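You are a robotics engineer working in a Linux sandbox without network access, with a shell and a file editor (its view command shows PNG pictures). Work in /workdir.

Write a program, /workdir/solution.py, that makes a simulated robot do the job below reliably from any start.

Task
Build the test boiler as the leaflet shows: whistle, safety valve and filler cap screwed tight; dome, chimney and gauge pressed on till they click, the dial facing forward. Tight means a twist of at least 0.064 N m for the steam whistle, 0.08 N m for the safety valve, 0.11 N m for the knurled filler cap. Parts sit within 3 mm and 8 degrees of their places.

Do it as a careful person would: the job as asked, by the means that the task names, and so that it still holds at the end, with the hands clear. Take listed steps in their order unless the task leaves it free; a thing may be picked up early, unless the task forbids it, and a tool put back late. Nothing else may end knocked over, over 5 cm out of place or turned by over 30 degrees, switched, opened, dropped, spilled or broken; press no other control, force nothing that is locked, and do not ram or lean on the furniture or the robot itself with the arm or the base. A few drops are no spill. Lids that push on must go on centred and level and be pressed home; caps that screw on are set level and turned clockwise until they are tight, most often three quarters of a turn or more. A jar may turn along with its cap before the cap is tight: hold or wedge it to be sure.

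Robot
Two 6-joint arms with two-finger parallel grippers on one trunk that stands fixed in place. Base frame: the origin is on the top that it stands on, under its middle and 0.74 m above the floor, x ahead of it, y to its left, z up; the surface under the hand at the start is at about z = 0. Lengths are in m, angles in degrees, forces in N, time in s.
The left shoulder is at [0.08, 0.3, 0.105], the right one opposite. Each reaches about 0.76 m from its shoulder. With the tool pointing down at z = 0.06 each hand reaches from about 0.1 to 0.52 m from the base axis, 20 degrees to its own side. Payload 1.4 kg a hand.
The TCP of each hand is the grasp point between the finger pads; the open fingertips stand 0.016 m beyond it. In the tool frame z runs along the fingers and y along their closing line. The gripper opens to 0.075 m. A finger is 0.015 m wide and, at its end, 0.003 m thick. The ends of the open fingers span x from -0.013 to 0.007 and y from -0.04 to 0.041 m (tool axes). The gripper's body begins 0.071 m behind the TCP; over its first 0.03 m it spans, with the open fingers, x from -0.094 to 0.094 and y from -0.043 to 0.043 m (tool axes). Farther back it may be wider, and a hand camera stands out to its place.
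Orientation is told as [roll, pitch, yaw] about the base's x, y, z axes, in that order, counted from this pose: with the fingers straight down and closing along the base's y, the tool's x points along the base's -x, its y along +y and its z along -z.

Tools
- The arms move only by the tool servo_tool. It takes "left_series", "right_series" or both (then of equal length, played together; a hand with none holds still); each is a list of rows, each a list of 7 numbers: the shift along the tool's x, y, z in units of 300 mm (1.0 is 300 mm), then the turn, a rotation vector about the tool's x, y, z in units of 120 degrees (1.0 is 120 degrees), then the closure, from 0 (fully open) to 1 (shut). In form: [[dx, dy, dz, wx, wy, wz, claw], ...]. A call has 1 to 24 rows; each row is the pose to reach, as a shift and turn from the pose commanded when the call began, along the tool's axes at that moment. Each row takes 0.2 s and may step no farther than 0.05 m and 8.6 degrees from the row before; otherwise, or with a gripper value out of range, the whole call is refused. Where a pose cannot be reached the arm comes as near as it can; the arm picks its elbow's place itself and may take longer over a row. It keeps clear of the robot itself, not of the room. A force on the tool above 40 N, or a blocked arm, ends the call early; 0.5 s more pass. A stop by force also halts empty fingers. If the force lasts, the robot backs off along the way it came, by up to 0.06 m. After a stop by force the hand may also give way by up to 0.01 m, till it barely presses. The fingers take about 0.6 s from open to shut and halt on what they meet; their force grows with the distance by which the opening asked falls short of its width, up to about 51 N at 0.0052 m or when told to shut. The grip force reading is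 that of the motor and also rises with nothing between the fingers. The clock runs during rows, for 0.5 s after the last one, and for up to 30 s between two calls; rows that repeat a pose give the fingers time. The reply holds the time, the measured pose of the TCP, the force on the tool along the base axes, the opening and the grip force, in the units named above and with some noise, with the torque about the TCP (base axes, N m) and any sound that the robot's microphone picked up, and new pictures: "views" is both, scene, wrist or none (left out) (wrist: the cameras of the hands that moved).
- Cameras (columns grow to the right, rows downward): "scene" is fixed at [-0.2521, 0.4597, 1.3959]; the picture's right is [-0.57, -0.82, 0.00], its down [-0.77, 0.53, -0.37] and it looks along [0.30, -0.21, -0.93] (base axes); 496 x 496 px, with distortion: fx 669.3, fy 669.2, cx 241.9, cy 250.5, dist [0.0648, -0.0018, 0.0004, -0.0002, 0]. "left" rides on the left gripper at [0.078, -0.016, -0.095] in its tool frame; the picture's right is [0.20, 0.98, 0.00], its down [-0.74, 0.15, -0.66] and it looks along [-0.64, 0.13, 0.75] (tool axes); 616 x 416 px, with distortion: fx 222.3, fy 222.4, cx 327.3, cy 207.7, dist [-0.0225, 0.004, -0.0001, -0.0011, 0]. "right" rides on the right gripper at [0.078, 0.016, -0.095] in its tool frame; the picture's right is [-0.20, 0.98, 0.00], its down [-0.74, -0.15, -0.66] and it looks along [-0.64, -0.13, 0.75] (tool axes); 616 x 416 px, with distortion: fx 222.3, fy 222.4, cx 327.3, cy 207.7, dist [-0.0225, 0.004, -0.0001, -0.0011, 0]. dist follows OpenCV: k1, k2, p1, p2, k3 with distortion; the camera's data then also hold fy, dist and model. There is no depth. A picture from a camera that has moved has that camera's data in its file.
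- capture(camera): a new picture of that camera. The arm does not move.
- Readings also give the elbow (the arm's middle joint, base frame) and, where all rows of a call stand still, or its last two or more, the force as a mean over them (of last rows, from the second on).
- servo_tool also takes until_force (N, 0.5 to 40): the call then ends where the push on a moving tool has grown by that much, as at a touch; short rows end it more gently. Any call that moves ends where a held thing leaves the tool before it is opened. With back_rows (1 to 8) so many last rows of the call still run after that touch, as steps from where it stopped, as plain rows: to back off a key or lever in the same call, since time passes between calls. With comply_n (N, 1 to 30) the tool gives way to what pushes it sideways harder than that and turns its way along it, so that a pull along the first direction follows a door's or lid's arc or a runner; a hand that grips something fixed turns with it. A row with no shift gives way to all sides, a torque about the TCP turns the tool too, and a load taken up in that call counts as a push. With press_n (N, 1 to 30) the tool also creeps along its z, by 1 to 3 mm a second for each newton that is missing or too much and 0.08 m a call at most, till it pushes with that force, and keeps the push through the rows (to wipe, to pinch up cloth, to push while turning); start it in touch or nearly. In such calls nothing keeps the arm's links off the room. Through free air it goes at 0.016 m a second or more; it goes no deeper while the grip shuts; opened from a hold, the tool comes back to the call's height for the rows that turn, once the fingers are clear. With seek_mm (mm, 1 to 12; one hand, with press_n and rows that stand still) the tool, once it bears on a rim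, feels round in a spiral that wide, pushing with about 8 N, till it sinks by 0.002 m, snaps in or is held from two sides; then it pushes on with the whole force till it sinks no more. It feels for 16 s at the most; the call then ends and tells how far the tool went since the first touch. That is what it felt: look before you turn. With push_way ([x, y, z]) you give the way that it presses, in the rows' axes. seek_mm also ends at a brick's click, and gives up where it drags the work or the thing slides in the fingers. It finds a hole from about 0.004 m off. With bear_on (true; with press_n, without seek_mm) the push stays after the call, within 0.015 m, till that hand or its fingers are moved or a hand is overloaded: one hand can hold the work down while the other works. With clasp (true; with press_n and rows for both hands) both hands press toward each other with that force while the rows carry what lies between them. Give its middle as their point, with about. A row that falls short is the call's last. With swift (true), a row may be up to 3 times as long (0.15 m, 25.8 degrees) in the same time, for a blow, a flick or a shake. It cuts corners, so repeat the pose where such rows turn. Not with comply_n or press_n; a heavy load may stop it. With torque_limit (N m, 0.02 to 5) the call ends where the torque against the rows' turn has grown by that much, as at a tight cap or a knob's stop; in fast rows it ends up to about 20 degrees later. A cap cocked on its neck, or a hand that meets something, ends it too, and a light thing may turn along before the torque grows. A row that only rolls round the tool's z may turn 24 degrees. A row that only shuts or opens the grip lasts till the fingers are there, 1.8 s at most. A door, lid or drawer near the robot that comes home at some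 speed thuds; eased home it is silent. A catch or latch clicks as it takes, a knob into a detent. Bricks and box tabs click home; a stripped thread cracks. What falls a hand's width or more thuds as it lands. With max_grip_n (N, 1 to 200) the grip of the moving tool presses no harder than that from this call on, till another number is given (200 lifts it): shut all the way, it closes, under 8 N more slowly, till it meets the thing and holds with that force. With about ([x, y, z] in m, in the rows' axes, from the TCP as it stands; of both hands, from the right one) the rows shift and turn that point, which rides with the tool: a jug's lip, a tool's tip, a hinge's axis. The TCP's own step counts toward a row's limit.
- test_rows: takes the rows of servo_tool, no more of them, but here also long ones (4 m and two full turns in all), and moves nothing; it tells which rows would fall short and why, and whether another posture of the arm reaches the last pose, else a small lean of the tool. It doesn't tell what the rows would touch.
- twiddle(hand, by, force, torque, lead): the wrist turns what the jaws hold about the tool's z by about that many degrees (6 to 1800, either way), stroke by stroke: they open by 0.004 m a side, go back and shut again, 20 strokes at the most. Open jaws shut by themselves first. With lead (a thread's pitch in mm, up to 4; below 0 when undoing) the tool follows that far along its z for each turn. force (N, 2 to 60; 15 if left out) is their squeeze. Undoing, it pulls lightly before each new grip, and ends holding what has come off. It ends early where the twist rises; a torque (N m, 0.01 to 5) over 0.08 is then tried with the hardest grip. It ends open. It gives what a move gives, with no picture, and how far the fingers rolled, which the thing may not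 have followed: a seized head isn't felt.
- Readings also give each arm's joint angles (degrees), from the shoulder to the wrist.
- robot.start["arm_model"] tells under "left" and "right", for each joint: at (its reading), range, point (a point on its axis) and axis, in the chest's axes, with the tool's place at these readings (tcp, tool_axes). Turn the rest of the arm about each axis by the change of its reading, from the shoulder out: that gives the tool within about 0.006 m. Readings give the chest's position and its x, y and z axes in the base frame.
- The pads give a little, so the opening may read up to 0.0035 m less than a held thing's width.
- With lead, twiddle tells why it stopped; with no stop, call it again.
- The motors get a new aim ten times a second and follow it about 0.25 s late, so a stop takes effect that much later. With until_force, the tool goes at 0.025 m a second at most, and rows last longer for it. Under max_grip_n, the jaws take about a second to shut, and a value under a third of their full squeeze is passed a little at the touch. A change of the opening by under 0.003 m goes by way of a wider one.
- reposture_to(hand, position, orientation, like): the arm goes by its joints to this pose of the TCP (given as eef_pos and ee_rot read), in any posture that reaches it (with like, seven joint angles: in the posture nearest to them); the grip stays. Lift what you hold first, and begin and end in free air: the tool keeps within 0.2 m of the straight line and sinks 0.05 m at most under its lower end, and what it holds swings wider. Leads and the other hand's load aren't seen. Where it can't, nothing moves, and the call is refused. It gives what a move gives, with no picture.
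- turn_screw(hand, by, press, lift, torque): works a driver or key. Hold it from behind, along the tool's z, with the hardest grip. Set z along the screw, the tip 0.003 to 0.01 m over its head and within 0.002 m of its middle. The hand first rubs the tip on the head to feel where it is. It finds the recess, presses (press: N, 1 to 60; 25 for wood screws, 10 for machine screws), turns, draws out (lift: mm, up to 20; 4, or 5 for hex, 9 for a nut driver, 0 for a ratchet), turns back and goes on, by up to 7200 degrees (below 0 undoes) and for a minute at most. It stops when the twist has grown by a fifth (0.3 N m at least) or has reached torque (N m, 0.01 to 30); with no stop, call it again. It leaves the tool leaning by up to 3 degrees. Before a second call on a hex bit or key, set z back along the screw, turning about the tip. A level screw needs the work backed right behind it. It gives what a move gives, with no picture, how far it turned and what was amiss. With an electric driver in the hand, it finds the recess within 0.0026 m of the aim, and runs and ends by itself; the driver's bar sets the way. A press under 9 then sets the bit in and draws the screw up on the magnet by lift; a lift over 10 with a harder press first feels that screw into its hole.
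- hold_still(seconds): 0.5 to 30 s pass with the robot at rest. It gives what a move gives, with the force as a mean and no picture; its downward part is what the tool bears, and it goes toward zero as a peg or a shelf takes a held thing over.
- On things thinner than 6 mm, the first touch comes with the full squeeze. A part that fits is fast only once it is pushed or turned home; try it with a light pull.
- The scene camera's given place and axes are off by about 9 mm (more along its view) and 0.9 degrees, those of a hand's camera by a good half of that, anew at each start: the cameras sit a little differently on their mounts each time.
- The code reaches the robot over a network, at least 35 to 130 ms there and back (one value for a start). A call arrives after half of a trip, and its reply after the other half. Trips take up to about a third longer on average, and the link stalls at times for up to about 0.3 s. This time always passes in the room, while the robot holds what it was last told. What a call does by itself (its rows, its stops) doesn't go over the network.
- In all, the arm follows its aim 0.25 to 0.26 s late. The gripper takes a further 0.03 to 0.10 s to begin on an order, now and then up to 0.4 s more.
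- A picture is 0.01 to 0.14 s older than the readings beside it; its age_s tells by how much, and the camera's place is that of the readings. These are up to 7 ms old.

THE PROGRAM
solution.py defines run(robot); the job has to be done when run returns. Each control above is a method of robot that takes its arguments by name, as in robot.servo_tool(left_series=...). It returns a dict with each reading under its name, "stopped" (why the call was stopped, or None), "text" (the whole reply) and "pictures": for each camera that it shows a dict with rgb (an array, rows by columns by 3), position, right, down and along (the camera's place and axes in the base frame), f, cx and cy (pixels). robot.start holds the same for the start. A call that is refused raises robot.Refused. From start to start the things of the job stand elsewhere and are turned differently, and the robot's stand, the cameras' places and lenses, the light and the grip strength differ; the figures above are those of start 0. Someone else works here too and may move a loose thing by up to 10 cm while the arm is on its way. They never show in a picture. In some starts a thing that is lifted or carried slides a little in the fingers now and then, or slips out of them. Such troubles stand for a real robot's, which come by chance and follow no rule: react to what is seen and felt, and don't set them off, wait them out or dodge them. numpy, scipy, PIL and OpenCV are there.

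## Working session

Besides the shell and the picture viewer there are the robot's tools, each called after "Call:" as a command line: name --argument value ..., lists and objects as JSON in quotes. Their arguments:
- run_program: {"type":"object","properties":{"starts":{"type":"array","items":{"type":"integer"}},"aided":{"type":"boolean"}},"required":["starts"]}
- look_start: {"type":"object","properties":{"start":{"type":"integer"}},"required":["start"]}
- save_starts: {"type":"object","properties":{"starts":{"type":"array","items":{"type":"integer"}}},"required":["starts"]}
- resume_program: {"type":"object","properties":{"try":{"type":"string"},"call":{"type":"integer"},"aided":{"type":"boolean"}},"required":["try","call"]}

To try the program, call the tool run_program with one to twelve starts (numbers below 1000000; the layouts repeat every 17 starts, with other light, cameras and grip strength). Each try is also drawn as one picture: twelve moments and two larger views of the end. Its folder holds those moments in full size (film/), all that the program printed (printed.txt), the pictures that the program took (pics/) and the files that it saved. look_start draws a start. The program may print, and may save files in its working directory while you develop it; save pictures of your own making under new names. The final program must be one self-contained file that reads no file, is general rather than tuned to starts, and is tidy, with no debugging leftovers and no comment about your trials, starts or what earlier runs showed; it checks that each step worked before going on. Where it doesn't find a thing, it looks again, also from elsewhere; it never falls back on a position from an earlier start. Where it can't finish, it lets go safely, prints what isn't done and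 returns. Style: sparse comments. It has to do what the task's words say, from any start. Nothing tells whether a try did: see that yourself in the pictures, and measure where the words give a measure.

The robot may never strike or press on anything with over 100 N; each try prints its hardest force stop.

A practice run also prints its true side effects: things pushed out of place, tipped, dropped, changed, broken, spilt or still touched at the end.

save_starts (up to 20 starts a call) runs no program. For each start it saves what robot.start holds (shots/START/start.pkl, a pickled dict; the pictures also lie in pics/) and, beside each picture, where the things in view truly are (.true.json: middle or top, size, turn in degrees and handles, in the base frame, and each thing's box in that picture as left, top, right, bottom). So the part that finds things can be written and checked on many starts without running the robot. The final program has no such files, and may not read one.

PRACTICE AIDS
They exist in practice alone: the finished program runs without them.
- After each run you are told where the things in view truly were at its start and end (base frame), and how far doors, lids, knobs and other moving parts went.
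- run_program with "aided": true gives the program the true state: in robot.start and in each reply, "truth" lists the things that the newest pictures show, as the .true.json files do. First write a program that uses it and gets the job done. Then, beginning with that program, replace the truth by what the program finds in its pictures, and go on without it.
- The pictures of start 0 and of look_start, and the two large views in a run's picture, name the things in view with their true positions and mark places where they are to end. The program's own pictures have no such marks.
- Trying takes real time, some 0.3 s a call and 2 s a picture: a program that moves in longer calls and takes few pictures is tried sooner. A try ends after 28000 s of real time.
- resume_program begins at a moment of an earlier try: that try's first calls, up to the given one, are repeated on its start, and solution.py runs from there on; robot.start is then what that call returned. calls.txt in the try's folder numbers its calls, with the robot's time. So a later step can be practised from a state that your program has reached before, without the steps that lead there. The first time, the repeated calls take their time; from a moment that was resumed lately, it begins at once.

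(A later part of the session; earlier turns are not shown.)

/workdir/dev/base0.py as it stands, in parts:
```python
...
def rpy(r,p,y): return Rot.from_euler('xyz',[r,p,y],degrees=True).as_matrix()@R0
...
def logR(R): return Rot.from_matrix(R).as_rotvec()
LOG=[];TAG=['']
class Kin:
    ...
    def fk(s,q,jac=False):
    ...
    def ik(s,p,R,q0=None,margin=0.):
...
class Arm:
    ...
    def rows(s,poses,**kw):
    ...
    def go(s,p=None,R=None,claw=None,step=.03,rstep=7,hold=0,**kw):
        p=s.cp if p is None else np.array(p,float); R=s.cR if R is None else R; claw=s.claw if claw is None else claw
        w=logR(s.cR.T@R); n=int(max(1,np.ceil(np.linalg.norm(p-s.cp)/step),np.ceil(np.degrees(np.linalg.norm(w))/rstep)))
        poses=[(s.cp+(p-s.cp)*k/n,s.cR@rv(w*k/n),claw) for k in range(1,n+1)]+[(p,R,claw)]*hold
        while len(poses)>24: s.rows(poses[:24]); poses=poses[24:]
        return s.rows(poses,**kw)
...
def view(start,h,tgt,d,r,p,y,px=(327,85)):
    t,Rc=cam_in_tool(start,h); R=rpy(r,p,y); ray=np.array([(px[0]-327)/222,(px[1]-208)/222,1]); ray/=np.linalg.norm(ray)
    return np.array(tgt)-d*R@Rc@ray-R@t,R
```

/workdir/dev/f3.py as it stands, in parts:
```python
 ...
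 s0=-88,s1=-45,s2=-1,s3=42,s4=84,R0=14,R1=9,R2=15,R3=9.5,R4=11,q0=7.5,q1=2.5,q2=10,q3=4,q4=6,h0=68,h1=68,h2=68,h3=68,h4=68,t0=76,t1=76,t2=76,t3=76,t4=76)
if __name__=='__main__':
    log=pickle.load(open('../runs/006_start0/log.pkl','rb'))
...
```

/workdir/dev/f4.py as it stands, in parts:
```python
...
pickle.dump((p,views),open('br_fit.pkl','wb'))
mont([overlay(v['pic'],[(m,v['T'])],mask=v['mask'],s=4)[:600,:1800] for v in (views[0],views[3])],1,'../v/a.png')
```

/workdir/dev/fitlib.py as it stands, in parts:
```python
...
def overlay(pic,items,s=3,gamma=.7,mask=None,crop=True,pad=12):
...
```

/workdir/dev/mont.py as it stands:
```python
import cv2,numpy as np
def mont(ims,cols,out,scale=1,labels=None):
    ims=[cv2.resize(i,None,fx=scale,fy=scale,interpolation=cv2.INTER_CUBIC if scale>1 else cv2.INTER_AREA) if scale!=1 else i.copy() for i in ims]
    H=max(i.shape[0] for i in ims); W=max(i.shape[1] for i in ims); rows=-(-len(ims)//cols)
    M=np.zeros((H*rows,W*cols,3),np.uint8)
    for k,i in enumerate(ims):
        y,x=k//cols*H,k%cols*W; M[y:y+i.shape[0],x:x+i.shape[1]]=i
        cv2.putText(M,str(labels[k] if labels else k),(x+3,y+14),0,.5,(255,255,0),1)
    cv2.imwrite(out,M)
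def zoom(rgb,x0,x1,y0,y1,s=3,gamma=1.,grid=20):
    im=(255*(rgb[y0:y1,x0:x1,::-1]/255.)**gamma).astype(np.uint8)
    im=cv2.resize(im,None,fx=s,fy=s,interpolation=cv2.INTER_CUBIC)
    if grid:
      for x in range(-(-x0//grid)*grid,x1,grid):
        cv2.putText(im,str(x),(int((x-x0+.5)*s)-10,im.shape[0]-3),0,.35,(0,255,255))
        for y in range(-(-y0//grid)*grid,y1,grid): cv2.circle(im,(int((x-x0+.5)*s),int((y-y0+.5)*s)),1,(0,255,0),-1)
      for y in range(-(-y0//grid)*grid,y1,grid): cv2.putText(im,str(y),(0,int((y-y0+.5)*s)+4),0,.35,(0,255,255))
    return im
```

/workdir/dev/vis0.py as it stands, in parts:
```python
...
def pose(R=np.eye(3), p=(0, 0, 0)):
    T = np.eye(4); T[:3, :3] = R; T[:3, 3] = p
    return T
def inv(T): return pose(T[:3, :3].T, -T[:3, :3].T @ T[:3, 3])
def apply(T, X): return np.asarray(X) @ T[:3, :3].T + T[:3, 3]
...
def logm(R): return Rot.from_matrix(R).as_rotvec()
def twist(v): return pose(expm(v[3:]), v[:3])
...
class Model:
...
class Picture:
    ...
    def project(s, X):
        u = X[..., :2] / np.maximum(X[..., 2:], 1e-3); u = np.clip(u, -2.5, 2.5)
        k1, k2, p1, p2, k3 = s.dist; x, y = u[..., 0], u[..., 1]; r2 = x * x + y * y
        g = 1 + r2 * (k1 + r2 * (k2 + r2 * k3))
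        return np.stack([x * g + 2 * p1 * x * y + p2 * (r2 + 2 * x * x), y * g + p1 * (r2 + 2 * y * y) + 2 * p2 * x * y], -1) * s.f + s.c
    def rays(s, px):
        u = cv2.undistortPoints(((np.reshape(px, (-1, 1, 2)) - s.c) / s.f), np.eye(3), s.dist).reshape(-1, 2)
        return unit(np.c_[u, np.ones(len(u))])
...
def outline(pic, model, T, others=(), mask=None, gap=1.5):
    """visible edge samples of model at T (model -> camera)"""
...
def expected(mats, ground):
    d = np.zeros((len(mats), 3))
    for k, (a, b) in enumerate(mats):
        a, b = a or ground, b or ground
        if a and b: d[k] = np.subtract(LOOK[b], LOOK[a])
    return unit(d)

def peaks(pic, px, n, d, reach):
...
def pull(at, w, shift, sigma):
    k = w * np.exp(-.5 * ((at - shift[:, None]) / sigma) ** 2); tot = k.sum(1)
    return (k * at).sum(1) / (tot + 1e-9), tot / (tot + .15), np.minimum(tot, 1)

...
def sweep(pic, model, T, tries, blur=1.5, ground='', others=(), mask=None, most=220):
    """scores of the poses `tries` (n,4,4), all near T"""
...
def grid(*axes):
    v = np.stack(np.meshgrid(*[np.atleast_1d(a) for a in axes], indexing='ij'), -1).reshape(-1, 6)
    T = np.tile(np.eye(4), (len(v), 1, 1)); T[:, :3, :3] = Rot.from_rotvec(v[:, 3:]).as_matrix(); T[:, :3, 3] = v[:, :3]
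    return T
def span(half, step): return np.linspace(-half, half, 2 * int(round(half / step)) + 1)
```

View /workdir/v/a.png

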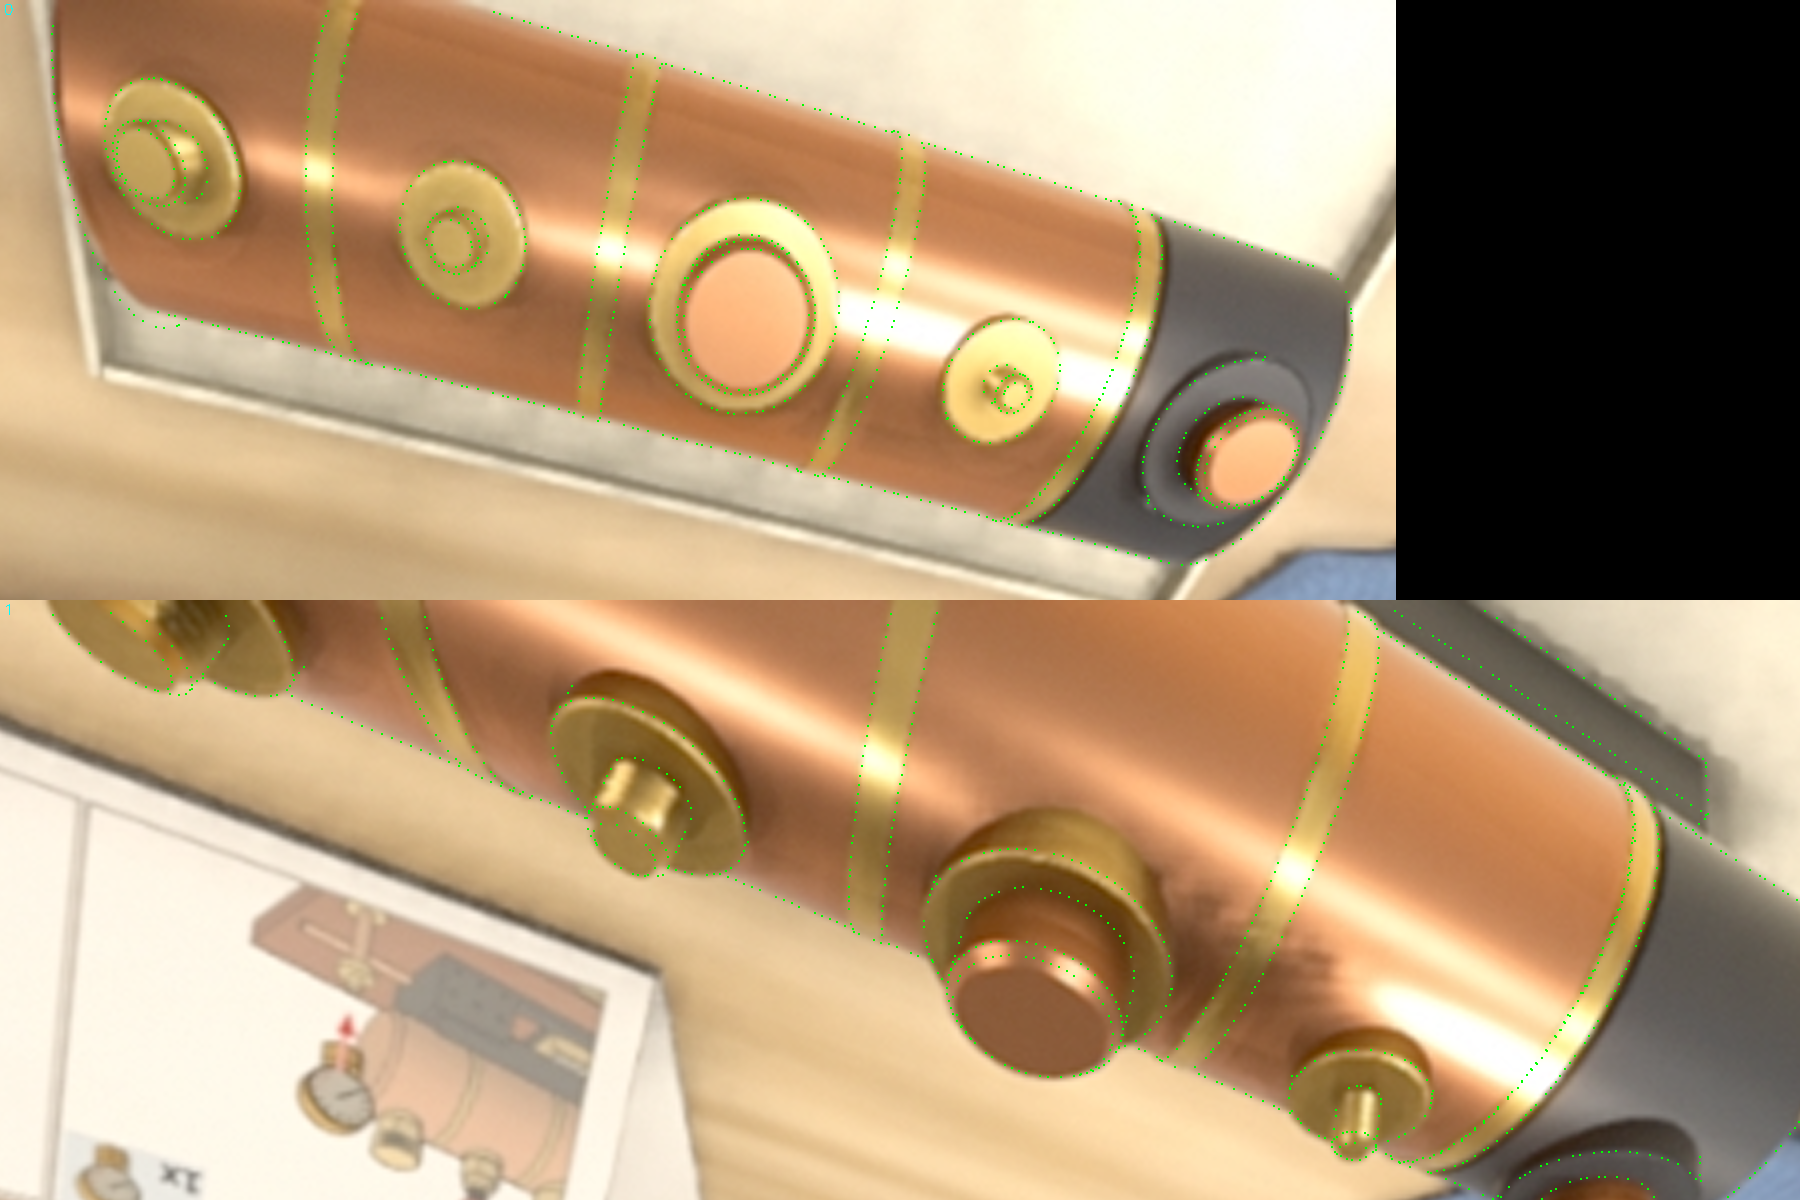

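```bash
cd /workdir
cat > dev/e4.py <<'E'
def dither(a,**kw):
    q0,_=a.kin.ik(a.cp,a.cR,a.q)
    return a.rows([(*a.kin.fk(q0+np.radians([1.2,1.5,1.8,2.5,2.5,2.5])*s*np.array([1,1,-1,1,1,1])),a.claw) for s in [1,1,-.8,-.8,.6,.6,-.45,-.45,.3,.3,-.15,-.15,0]],**kw)
def run(robot):
  try:
    L=Arm(robot,'left'); R=Arm(robot,'right')
    L.go([.3,.29,.15]); L.go([.22,.2,.14],rpy(0,0,0))
    TAG[0]='fingers'
    R.go([.42,-.25,.08],rpy(0,15,0))
    for c in (0,.3,.55,.8,.97,1,0): R.go(claw=c,hold=5,views='wrist')
    TAG[0]='cal'
    for t,d,r,p,y in [([.185,.19,.02],.2,0,0,0),([.185,.19,.02],.15,0,0,0),([.185,.12,.02],.2,0,0,-40),([.185,.12,.02],.2,0,0,-80),([.185,.26,.02],.2,0,0,40),([.185,.22,.02],.2,0,0,75),([.185,.26,.02],.2,0,0,-60),([.185,.19,.02],.2,15,0,0),([.185,.19,.02],.2,-15,0,0),([.185,.19,.02],.25,0,-25,0),([.185,.19,.02],.17,0,10,0)]:
        P,Q=view(robot.start,'left',t,d,r,p,y)
        try: L.go(P,Q,hold=2,views='wrist')
        except RuntimeError as e: print(str(e)[:60]); continue
        dither(L,views='wrist')
    TAG[0]='side'
    L.go([.2,.1,.14],rpy(0,0,0)); L.go([.24,.03,.13],rpy(0,0,0),claw=.6)
    R.go([.4,-.25,.15],rpy(0,0,0)); R.go([.24,-.12,.18],rpy(0,-50,90),hold=2,views='wrist')
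    L.go([.24,.03,.13],rpy(0,0,-70),hold=2); R.go(views='wrist')
    L.go(claw=1,hold=4); R.go(views='wrist')
  finally:
    pickle.dump(LOG,open('log.pkl','wb'))
E
cat dev/base0.py dev/e4.py > solution.py; python3 - <<'E'
import sys; sys.path.insert(0,'dev')
from base0 import *
d=pickle.load(open('shots/0/start.pkl','rb')); k=Kin(d,'left')
log=pickle.load(open('runs/006_start0/log.pkl','rb'))
E=[]
for l in log:
    r=l['r']; p,R=k.fk(np.radians(np.array(r['left_joint angles'])[k.idx])); E.append(np.r_[(p-r['left_eef_pos'])*1e3,np.degrees(logR(R@rpy(*r['left_ee_rot']).T))])
print(np.mean(E,0).round(2),np.std(E,0).round(2),np.abs(E).max(0).round(2))
print(Kin(d,'right').ik(np.array([.24,-.12,.18]),rpy(0,-50,90)))
E
```

```text
[ 0.22 -0.03  0.14 -0.   -0.   -0.  ] [0.21 0.19 0.17 0.05 0.05 0.05] [0.79 0.5  0.64 0.16 0.15 0.12]
(array([ 0.42299104, -0.40694648,  2.0608709 ,  1.03254681,  0.79750647,
       -0.95967384]), np.float64(1.043260567437491e-06))
```

Call:
run_program --starts '[0]' --aided true

```text
start 0: the program crashed; ended at 3 s after 2 calls; force stops 0; side effects: none; picture: runs/007_start0/film.png
truly, at the start (base frame, m): ceramic burner middle [0.133, 0.445, 0.012], turned -90.0 degrees; copper boiler barrel middle [0.207, 0.495, 0.042], turned -90.0 degrees; steam whistle middle [0.141, -0.021, 0.024], turned -95.0 degrees; safety valve middle [0.136, -0.087, 0.02], turned -95.0 degrees; knurled filler cap middle [0.131, -0.153, 0.014], turned -95.0 degrees; brass steam dome middle [0.217, -0.027, 0.018], turned -95.0 degrees; black chimney middle [0.211, -0.093, 0.04], turned -95.0 degrees; pressure gauge middle [0.206, -0.159, 0.027], turned -95.0 degrees; boiler leaflet middle [0.427, 0.205, 0.133], turned -90.0 degrees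; boiler firebox middle [0.185, 0.195, 0.03], turned -90.0 degrees; shallow cream tray middle [0.175, 0.495, 0.007], turned -90.0 degrees; shallow white tray middle [0.174, -0.09, 0.007], turned -95.0 degrees; yellow duster middle [0.562, 0.524, 0.019], its own corners [[0.654, 0.587, 0.015], [0.647, 0.48, 0.003], [0.454, 0.465, 0.005], [0.603, 0.625, 0.015]], 30% lying open; blue sock middle [0.4, 0.669, 0.003], its own corners (two of the hem, then the upper outer ends) [[0.219, 0.713, 0.006], [0.394, 0.585, 0.002], [0.594, 0.684, 0.003], [0.557, 0.75, 0.006]], the middle of its top edge [0.372, 0.681, 0.002], 100% lying open
truly, at the end (base frame, m): ceramic burner middle [0.133, 0.445, 0.012], turned -90.0 degrees; copper boiler barrel middle [0.207, 0.495, 0.042], turned -90.0 degrees; steam whistle middle [0.141, -0.021, 0.024], turned -95.0 degrees; safety valve middle [0.136, -0.087, 0.02], turned -95.0 degrees; knurled filler cap middle [0.131, -0.153, 0.014], turned -95.0 degrees; brass steam dome middle [0.217, -0.027, 0.018], turned -95.0 degrees; black chimney middle [0.211, -0.093, 0.04], turned -95.0 degrees; pressure gauge middle [0.206, -0.159, 0.027], turned -95.0 degrees; boiler firebox middle [0.185, 0.195, 0.03], turned -90.0 degrees; boiler leaflet middle [0.427, 0.205, 0.133], turned -90.0 degrees; shallow cream tray middle [0.175, 0.495, 0.007], turned -90.0 degrees; shallow white tray middle [0.174, -0.09, 0.007], turned -95.0 degrees
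Traceback (most recent call last):
  File "solution.py", line 81, in run
    R.go([.42,-.25,.08],rpy(0,15,0))
    ~~~~^^^^^^^^^^^^^^^^^^^^^^^^^^^^
  File "solution.py", line 64, in go
    return s.rows(poses,**kw)
           ~~~~~~^^^^^^^^^^^^
  File "solution.py", line 52, in rows
    if e>1e-3: raise RuntimeError('unreachable %s %s'%(p,to_rpy(R)))
               ^^^^^^^^^^^^^^^^^^^^^^^^^^^^^^^^^^^^^^^^^^^^^^^^^^^^^
RuntimeError: unreachable [ 0.41353333 -0.26426667  0.0942    ] [ 0.35723094 10.06565026 -0.13690536]
```

```bash
cd /workdir; sed -i 's/R.go(\[.42,-.25,.08\],rpy(0,15,0))/R.go([.33,-.3,.04],rpy(0,10,0))/; s/R.go(\[.4,-.25,.15\],rpy(0,0,0)); R.go(\[.24,-.12,.18\]/R.go([.33,-.25,.15],rpy(0,-10,0)); R.go([.24,-.12,.18]/' dev/e4.py; cat dev/base0.py dev/e4.py > solution.py
cat > dev/dry.py <<'E'
# ideal robot stub: checks that an experiment's moves are reachable
import sys,pickle,copy,os,numpy as np
ns={}; exec(open('/workdir/solution.py').read(),ns)
class Rb:
    def __init__(s):
        s.start=pickle.load(open('/workdir/shots/%s/start.pkl'%sys.argv[1],'rb')); s.r=copy.deepcopy(s.start); s.k={h:ns['Kin'](s.start,h) for h in('left','right')}
    def servo_tool(s,**kw):
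        for h in s.k:
            if h+'_series' in kw:
                r=s.r; p=np.array(r[h+'_eef_pos']); R=ns['rpy'](*r[h+'_ee_rot']); row=np.array(kw[h+'_series'][-1])
                p=p+R@row[:3]*.3; R=R@ns['rv'](np.radians(row[3:6]*120)); q=np.array(r[h+'_joint angles'],float); q[s.k[h].idx]=np.degrees(s.k[h].ik(p,R,np.radians(q[s.k[h].idx]))[0])
                r[h+'_eef_pos']=p; r[h+'_ee_rot']=ns['to_rpy'](R); r[h+'_joint angles']=q
        return dict(s.r)
os.chdir('/tmp'); ns['run'](Rb()); print('dry ok')
E
python3 dev/dry.py 0
```

```text
dry ok
```

Call:
run_program --starts '[0]' --aided true

```text
start 0: the program crashed; ended at 91 s after 37 calls; force stops 0; side effects: none; picture: runs/008_start0/film.png
truly, at the start (base frame, m): ceramic burner middle [0.133, 0.445, 0.012], turned -90.0 degrees; copper boiler barrel middle [0.207, 0.495, 0.042], turned -90.0 degrees; steam whistle middle [0.141, -0.021, 0.024], turned -95.0 degrees; safety valve middle [0.136, -0.087, 0.02], turned -95.0 degrees; knurled filler cap middle [0.131, -0.153, 0.014], turned -95.0 degrees; brass steam dome middle [0.217, -0.027, 0.018], turned -95.0 degrees; black chimney middle [0.211, -0.093, 0.04], turned -95.0 degrees; pressure gauge middle [0.206, -0.159, 0.027], turned -95.0 degrees; boiler leaflet middle [0.427, 0.205, 0.133], turned -90.0 degrees; boiler firebox middle [0.185, 0.195, 0.03], turned -90.0 degrees; shallow cream tray middle [0.175, 0.495, 0.007], turned -90.0 degrees; shallow white tray middle [0.174, -0.09, 0.007], turned -95.0 degrees; yellow duster middle [0.562, 0.524, 0.019], its own corners [[0.654, 0.587, 0.015], [0.647, 0.48, 0.003], [0.454, 0.465, 0.005], [0.603, 0.625, 0.015]], 30% lying open; blue sock middle [0.4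, 0.669, 0.003], its own corners (two of the hem, then the upper outer ends) [[0.219, 0.713, 0.006], [0.394, 0.585, 0.002], [0.594, 0.684, 0.003], [0.557, 0.75, 0.006]], the middle of its top edge [0.372, 0.681, 0.002], 100% lying open
truly, at the end (base frame, m): ceramic burner middle [0.133, 0.445, 0.012], turned -90.0 degrees; copper boiler barrel middle [0.207, 0.495, 0.042], turned -90.0 degrees; steam whistle middle [0.141, -0.021, 0.024], turned -95.0 degrees; safety valve middle [0.136, -0.087, 0.02], turned -95.0 degrees; knurled filler cap middle [0.131, -0.153, 0.014], turned -95.0 degrees; brass steam dome middle [0.217, -0.027, 0.018], turned -95.0 degrees; black chimney middle [0.211, -0.093, 0.04], turned -95.0 degrees; pressure gauge middle [0.206, -0.159, 0.027], turned -95.0 degrees; shallow white tray middle [0.174, -0.09, 0.007], turned -95.0 degrees; boiler firebox middle [0.185, 0.195, 0.03], turned -90.0 degrees; boiler leaflet middle [0.427, 0.205, 0.133], turned -90.0 degrees
Traceback (most recent call last):
  File "solution.py", line 92, in run
    L.go([.24,.03,.13],rpy(0,0,-70),hold=2); R.go(views='wrist')
    ~~~~^^^^^^^^^^^^^^^^^^^^^^^^^^^^^^^^^^^
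  File "solution.py", line 64, in go
    return s.rows(poses,**kw)
           ~~~~~~^^^^^^^^^^^^
  File "solution.py", line 57, in rows
    if np.linalg.norm(s.p-s.cp)>.025 or np.linalg.norm(logR(s.R@s.cR.T))>.14: raise RuntimeError('lost '+r['text'])
                                                                              ^^^^^^^^^^^^^^^^^^^^^^^^^^^^^^^^^^^^^
RuntimeError: lost time_s: 90.7
left_eef_pos: [0.2395, 0.0306, 0.1315]
left_ee_rot: [-0.9, -0.9, -51.2]
left_wrist_force: [-2.1, 2.8, -2.1]
left_moment: [-0.05, -0.01, 0.03]
left_finger_gap: 0.0297
left_grip_force: 0.2
left_joint angles: [55.3, 20.4, 0.0, 78.8, 79.8, 89.1, 4.1]
left_elbow: [0.1242, 0.2081, 0.3515]
left hand out of reach, approached as far as the arm can: row 9 (row 9: the arm would meet the other arm; short by 0.0 m and 4.0 degrees)
right_eef_pos: [0.2404, -0.1225, 0.1782]
right_ee_rot: [2.0, -48.6, 87.3]
right_wrist_force: [2.5, -0.2, 1.9]
right_moment: [-0.05, 0.06, -0.05]
right_finger_gap: 0.0749
right_grip_force: 0.0
right_joint angles: [24.2, -22.6, 0.0, 117.4, 60.2, 46.8, -54.0]
right_elbow: [-0.014, -0.3337, 0.348]
left joints allow a turn about the tool's z of: [0.0, -120.0]
chest position: [0.0002, -0.0, 0.1051]
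chest axes: [[1.0, 0.0, 0.0], [0.0, 1.0, 0.0], [0.0, 0.0, 1.0]]
```

```bash
cd /workdir; python3 - <<'E'
import sys; sys.path.insert(0,'dev')
from mont import *; import pickle
log=pickle.load(open('runs/008_start0/log.pkl','rb'))
F=[l for l in log if l['tag']=='fingers' and l['r']['pictures']]; print([l['r']['right_finger_gap'] for l in F])
S=[l for l in log if l['tag']=='side' and l['r']['pictures']]
g=lambda l:l['r']['pictures']['right']['rgb']
mont([zoom(g(F[0]),130,560,150,416,2.2,.5),zoom(g(F[2]),130,560,150,416,2.2,.5),zoom(g(F[5]),130,560,150,416,2.2,.5),zoom(g(S[0]),100,530,20,286,2.2,.5)],2,'v/a.png')
E
```

```text
[0.0751, 0.0531, 0.034, 0.015, 0.0018, 0.0, 0.0749]
```

View /workdir/v/a.png

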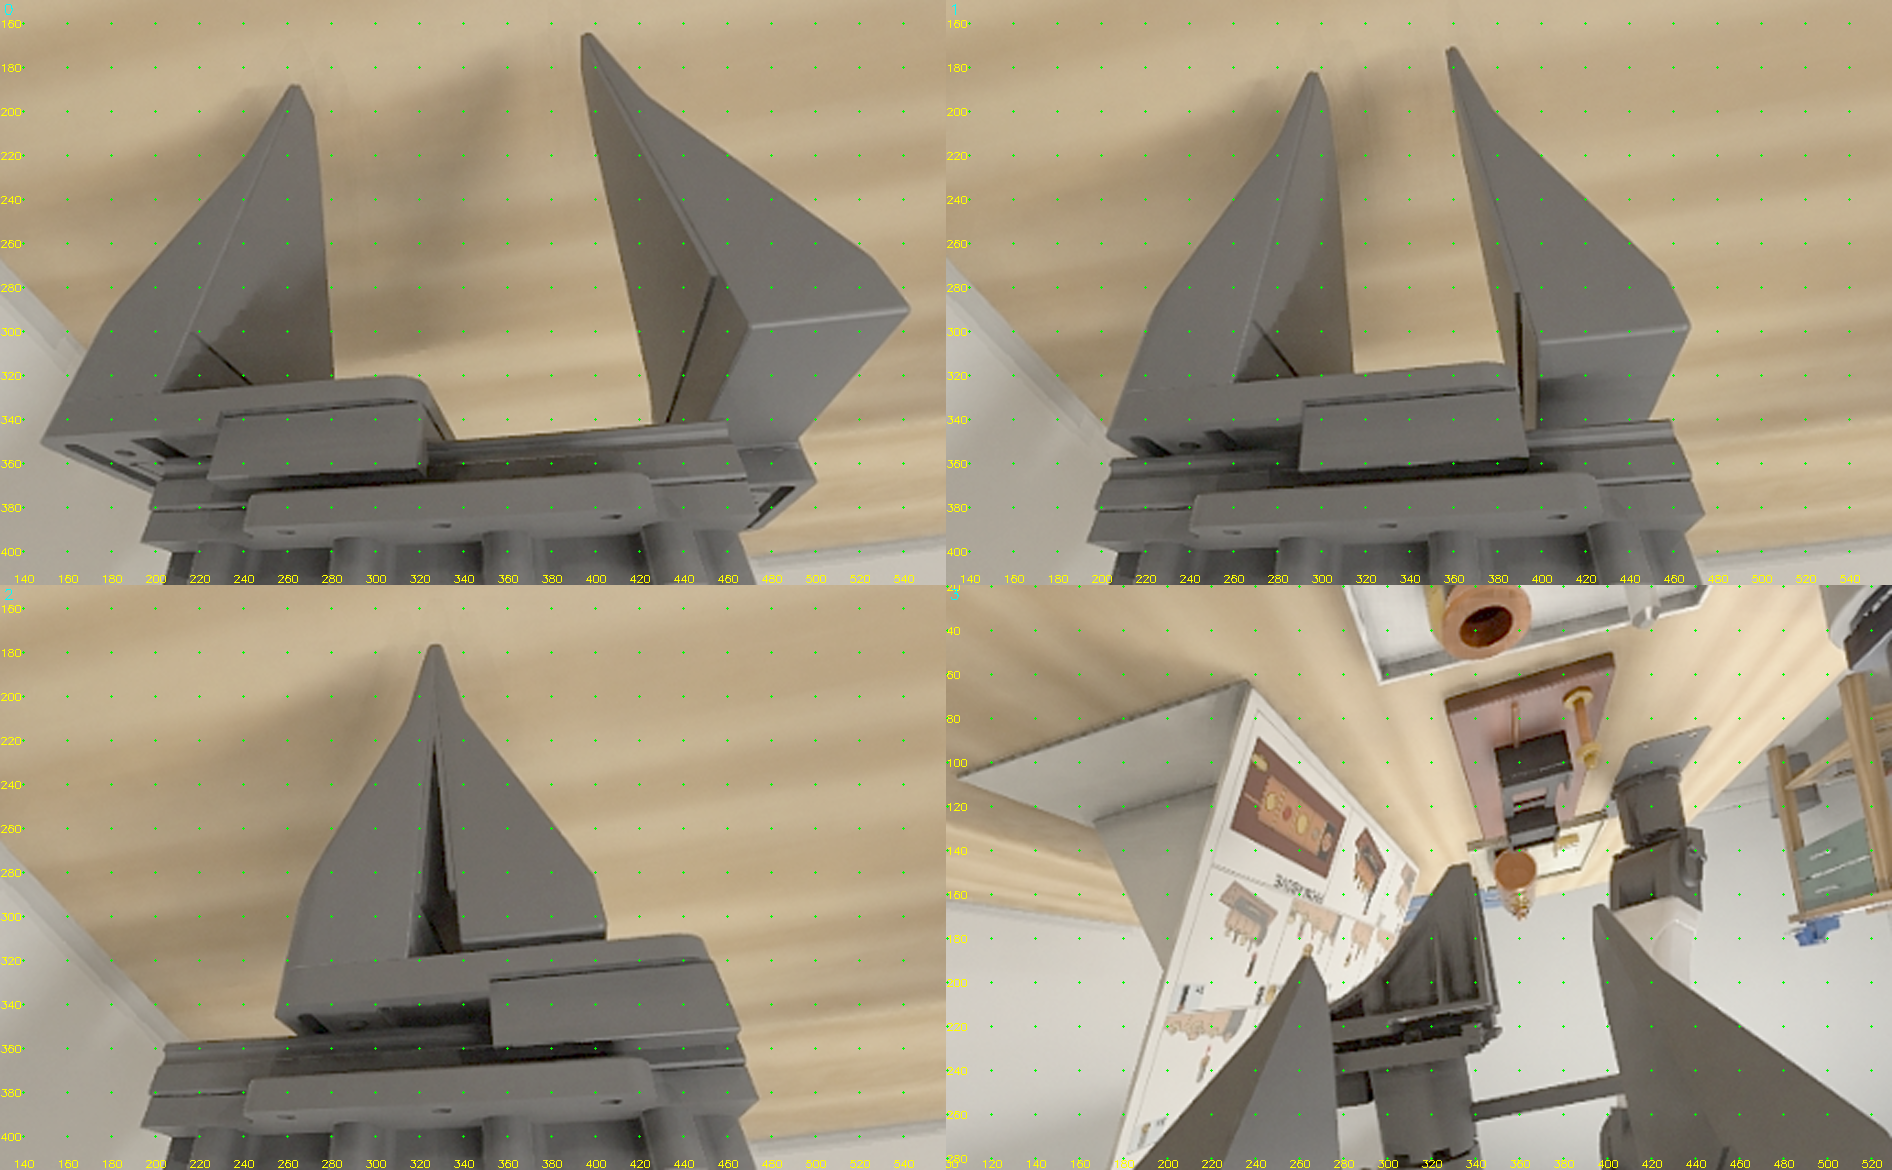

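```bash
cd /workdir/dev; cat >> fitlib.py <<'E'
def joint_fit(build,p0,views,poses,free=None,sigmas=(2,1.5,1,.8,.7,.7),sd=2.,quiet=False):
    """views: pic,key,arg,mask,ground[,pre]; poses[key]=dict(T,centre,sd)  model->cam = pre@T"""
    p=dict(p0); free=list(p0 if free is None else free); nf=len(free); keys=list(poses)
    for sigma in sigmas:
        cache={}; terms=[]
        for v in views:
            a=v.get('arg',())
            if a not in cache:
                m=Model(build(P(p),*a)); cache[a]=m,[(Model(build(P({**p,k:p[k]+1e-3}),*a),counts=m.counts).X-m.X)/1e-3 for k in free]
            m,dX=cache[a]; pic=v['pic']; T=v.get('pre',np.eye(4))@poses[v['key']]['T']; i,px,n,mats=outline(pic,m,T,v.get('others',()),v.get('mask'))
            at,w=peaks(pic,px,n,expected(mats,v['ground']),int(2*sigma+2))
            Jp=np.stack([((pic.project(apply(T@twist(e*1e-5),m.X[i]))-px)*n).sum(1)/1e-5 for e in np.eye(6)],1)
            Js=np.stack([((pic.project(apply(T,m.X[i]+d[i]*1e-2))-px)*n).sum(1)/1e-2 for d in dX],1) if nf else np.zeros((len(i),0)); terms.append((at,w,Jp,Js)); v['T']=T; v['model']=m
        N=nf+6*len(keys); x=np.zeros(N)
        pw=np.concatenate([[1/sd**2]*nf]+[1/np.square(poses[k]['sd']) for k in keys]); x0=[[p[k]-p0[k] for k in free]]
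        for k in keys: D=inv(poses[k]['centre'])@poses[k]['T']; x0.append(np.r_[D[:3,3],logm(D[:3,:3])])
        x0=np.concatenate(x0)
        for it in range(5):
            H=np.diag(pw); b=-pw*x0
            for v,(at,w,Jp,Js) in zip(views,terms):
                j=keys.index(v['key']); ix=np.r_[:nf,nf+6*j:nf+6*j+6]; J=np.c_[Js,Jp]; r,k,hit=pull(at,w,J@x[ix],sigma); k=k*.3/min(sigma,2)**2
                H[np.ix_(ix,ix)]+=J.T@(J*k[:,None]); b[ix]+=J.T@(k*r); v['score']=hit.mean() if len(hit) else 0
            x=np.linalg.solve(H,b)
        for j,k in enumerate(free): p[k]+=x[j]
        for j,k in enumerate(keys): poses[k]['T']=poses[k]['T']@twist(x[nf+6*j:nf+6*j+6])
    err=np.sqrt(np.diag(np.linalg.inv(H))[:nf])
    if not quiet: print(', '.join('%s=%.2f'%(k,p[k])+('(%.1f)'%e if e>.25 else '') for k,e in zip(free,err)))
    return p
R0=np.diag([-1.,1.,-1.])
def read_pose(r,h): return pose(Rot.from_euler('xyz',r[h+'_ee_rot'],degrees=True).as_matrix()@R0,r[h+'_eef_pos'])
def vec(D): return np.r_[D[:3,3]*1e3,np.degrees(logm(D[:3,:3]))]
np.set_printoptions(suppress=True,linewidth=200)
E
cat > f5.py <<'E'
from fitlib import *
log=pickle.load(open('../runs/008_start0/log.pkl','rb'))
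F=[l['r'] for l in log if l['tag']=='fingers' and l['r']['pictures']]
pic=Picture(F[0]['pictures']['right']); M=inv(read_pose(F[0],'right'))@pic.given
def tri(a,b,dy):
    da,db=(pic.rays(np.array([a,b],float))@M[:3,:3].T); t=np.linalg.lstsq(np.c_[da,-db],[0,dy,0],rcond=None)[0]
    return ((M[:3,3]+da*t[0])*1e3).round(1)
for n,a,b in [('tip',(397,164),(359,170.5)),('knee',(421,193),(379,203)),('k2',(526,267),(457,276)),('corner',(542.5,290),(467,298)),('fi',(470,298),(398,305)),('pad end',(453,275),(390,283))]: print(n,tri(a,b,.02055))
for n,a,b in [('tip',(263,188),(296,182)),('knee',(240,224),(281,215)),('k2',(183,287),(224,290)),('back knee',(272,201),(303,196)),('car',(148,350),(203,348)),('car2',(322,323),(386,316))]: print(n,tri(a,b,-.02055))
d=pic.rays(np.array([(394,180),(410,260),(426,335)],float))@M[:3,:3].T; print(((M[:3,3]+d*((.0385-M[1,3])/d[:,1])[:,None])*1e3).round(1))
d=pic.rays(np.array([(266,188),(272,201),(277,260),(281,320),(250,214),(205,323)],float))@M[:3,:3].T; print(((M[:3,3]+d*((-.0375-M[1,3])/d[:,1])[:,None])*1e3).round(1))
E
python3 f5.py
```

```text
tip [10.5 40.4  9.9]
knee [  4.8  47.1 -10.3]
k2 [  8.2  64.2 -56.8]
corner [  8.   64.1 -64.3]
fi [  8.8  44.  -64.7]
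pad end [  6.1  43.4 -55.4]
tip [  8.7 -37.5  12.2]
knee [ 13.1 -39.3 -22. ]
k2 [  2.5 -64.2 -45.5]
back knee [ -3.6 -37.   14.5]
car [  7.8 -59.3 -71.8]
car2 [  4.1  -1.  -66. ]
[[  1.   38.5   9. ]
 [-25.   38.5 -26.8]
 [-42.6  38.5 -56.9]]
[[  6.  -37.5  15.8]
 [ -4.4 -37.5  15.5]
 [-27.9 -37.5 -13.6]
 [-48.  -37.5 -41.4]
 [ 11.2 -37.5 -13.4]
 [ 12.7 -37.5 -66.6]]
```

```bash
cd /workdir/dev; cat > f6.py <<'E'
from fitlib import *
import glob
def fingers(p,gap):
    S=[]
    for s in(-1,1):
        rings=[np.array([[p['b%d'%k],s*(gap/2+p['i%d'%k]),p['z%d'%k]],[p['f%d'%k],s*(gap/2+p['i%d'%k]),p['z%d'%k]],[p['f%d'%k],s*(gap/2+p['o%d'%k]),p['z%d'%k]],[p['b%d'%k],s*(gap/2+p['o%d'%k]),p['z%d'%k]]]) for k in range(4)]
        S+=[('finger',a,b) for a,b in zip(rings,rings[1:])]
    return S
p0=dict(z0=16,f0=6,b0=-4,i0=0,o0=2.5,z1=-8,f1=7,b1=-21,i1=0.3,o1=8,z2=-52,f2=8,b2=-48,i2=4,o2=25,z3=-64,f3=8,b3=-52,i3=5,o3=26)
mask=np.zeros((416,616),bool); mask[305:]=True
if __name__=='__main__':
    log=pickle.load(open('../runs/008_start0/log.pkl','rb'))
    F=[l['r'] for l in log if l['tag']=='fingers' and l['r']['pictures']]
    views=[];poses={}
    def add(r,h,key,gap):
        pic=Picture(r['pictures'][h]); M=inv(pic.given)@read_pose(r,h)
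        if key not in poses:
            m=Model(fingers(P(p0),gap)); tries=M@grid(span(.012,.002),span(.012,.002),span(.012,.002),0,0,0)
            T=tries[sweep(pic,m,M,tries,2.,'table',mask=mask).argmax()]
            poses[key]=dict(T=T,centre=M,sd=[.003]*3+[.006]*3)
        views.append(dict(pic=pic,key=key,arg=(gap,),mask=mask,ground='table'))
    for r in F[:6]: add(r,'right',(0,'right'),r['right_finger_gap']*1e3)
    for i in list(range(0,32))+[33]:
        d=pickle.load(open(f'../shots/{i}/start.pkl','rb'))
        for h in('left','right'): add(d,h,(i,h),75.)
    p=joint_fit(fingers,p0,views,poses,[k for k in p0 if k not in('z3','z0','i0')],sigmas=(4,3,3,2,2,1.5,1.5,1,1,.8,.7),sd=4)
    for h in('left','right'):
        E=np.array([vec(inv(v['T'])@v['centre']) for k,v in poses.items() if k[1]==h]); print(h,E.mean(0).round(2),E.std(0).round(2),E[0].round(2))
    print(np.round([v['score'] for v in views],2))
    pickle.dump((p,poses),open('fing_fit.pkl','wb'))
    mont([overlay(v['pic'],[(v['model'],v['T'])],mask=mask,s=4,gamma=.5)[:420] for v in (views[2],views[6])],2,'../v/a.png',.62)
E
time python3 f6.py
```

```text
f0=5.36(0.4), b0=-5.67(0.4), o0=3.00, z1=-10.87, f1=6.19(0.4), b1=-28.49(0.4), i1=0.61, o1=6.95, z2=-53.86, f2=6.27(0.4), b2=-67.30(0.5), i2=3.54, o2=24.53, f3=11.29(0.4), b3=-52.01(4.0), i3=3.24, o3=21.64
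left [ 0.08  0.36 -0.55  0.11  0.04 -0.12] [4.46 3.29 4.52 0.31 0.2  0.24] [-10.98   6.27   7.55  -0.06  -0.46   0.19]
right [ 0.41  0.56 -0.33 -0.18 -0.   -0.04] [4.66 3.66 4.38 0.24 0.26 0.27] [-2.68 -1.47  2.94 -0.23 -0.1  -0.09]
[0.58 0.56 0.52 0.61 0.48 0.13 0.52 0.62 0.54 0.63 0.55 0.61 0.56 0.52 0.53 0.59 0.51 0.58 0.6  0.57 0.55 0.49 0.57 0.57 0.54 0.6  0.55 0.53 0.51 0.59 0.49 0.58 0.56 0.56 0.52 0.59 0.5  0.59 0.55
 0.56 0.6  0.58 0.59 0.58 0.54 0.58 0.51 0.53 0.64 0.54 0.59 0.59 0.56 0.63 0.51 0.52 0.57 0.58 0.57 0.55 0.54 0.56 0.57 0.6  0.45 0.56 0.53 0.58 0.6  0.6  0.57 0.53]
real	0m16.564s
user	0m15.752s
sys	0m1.004s
```

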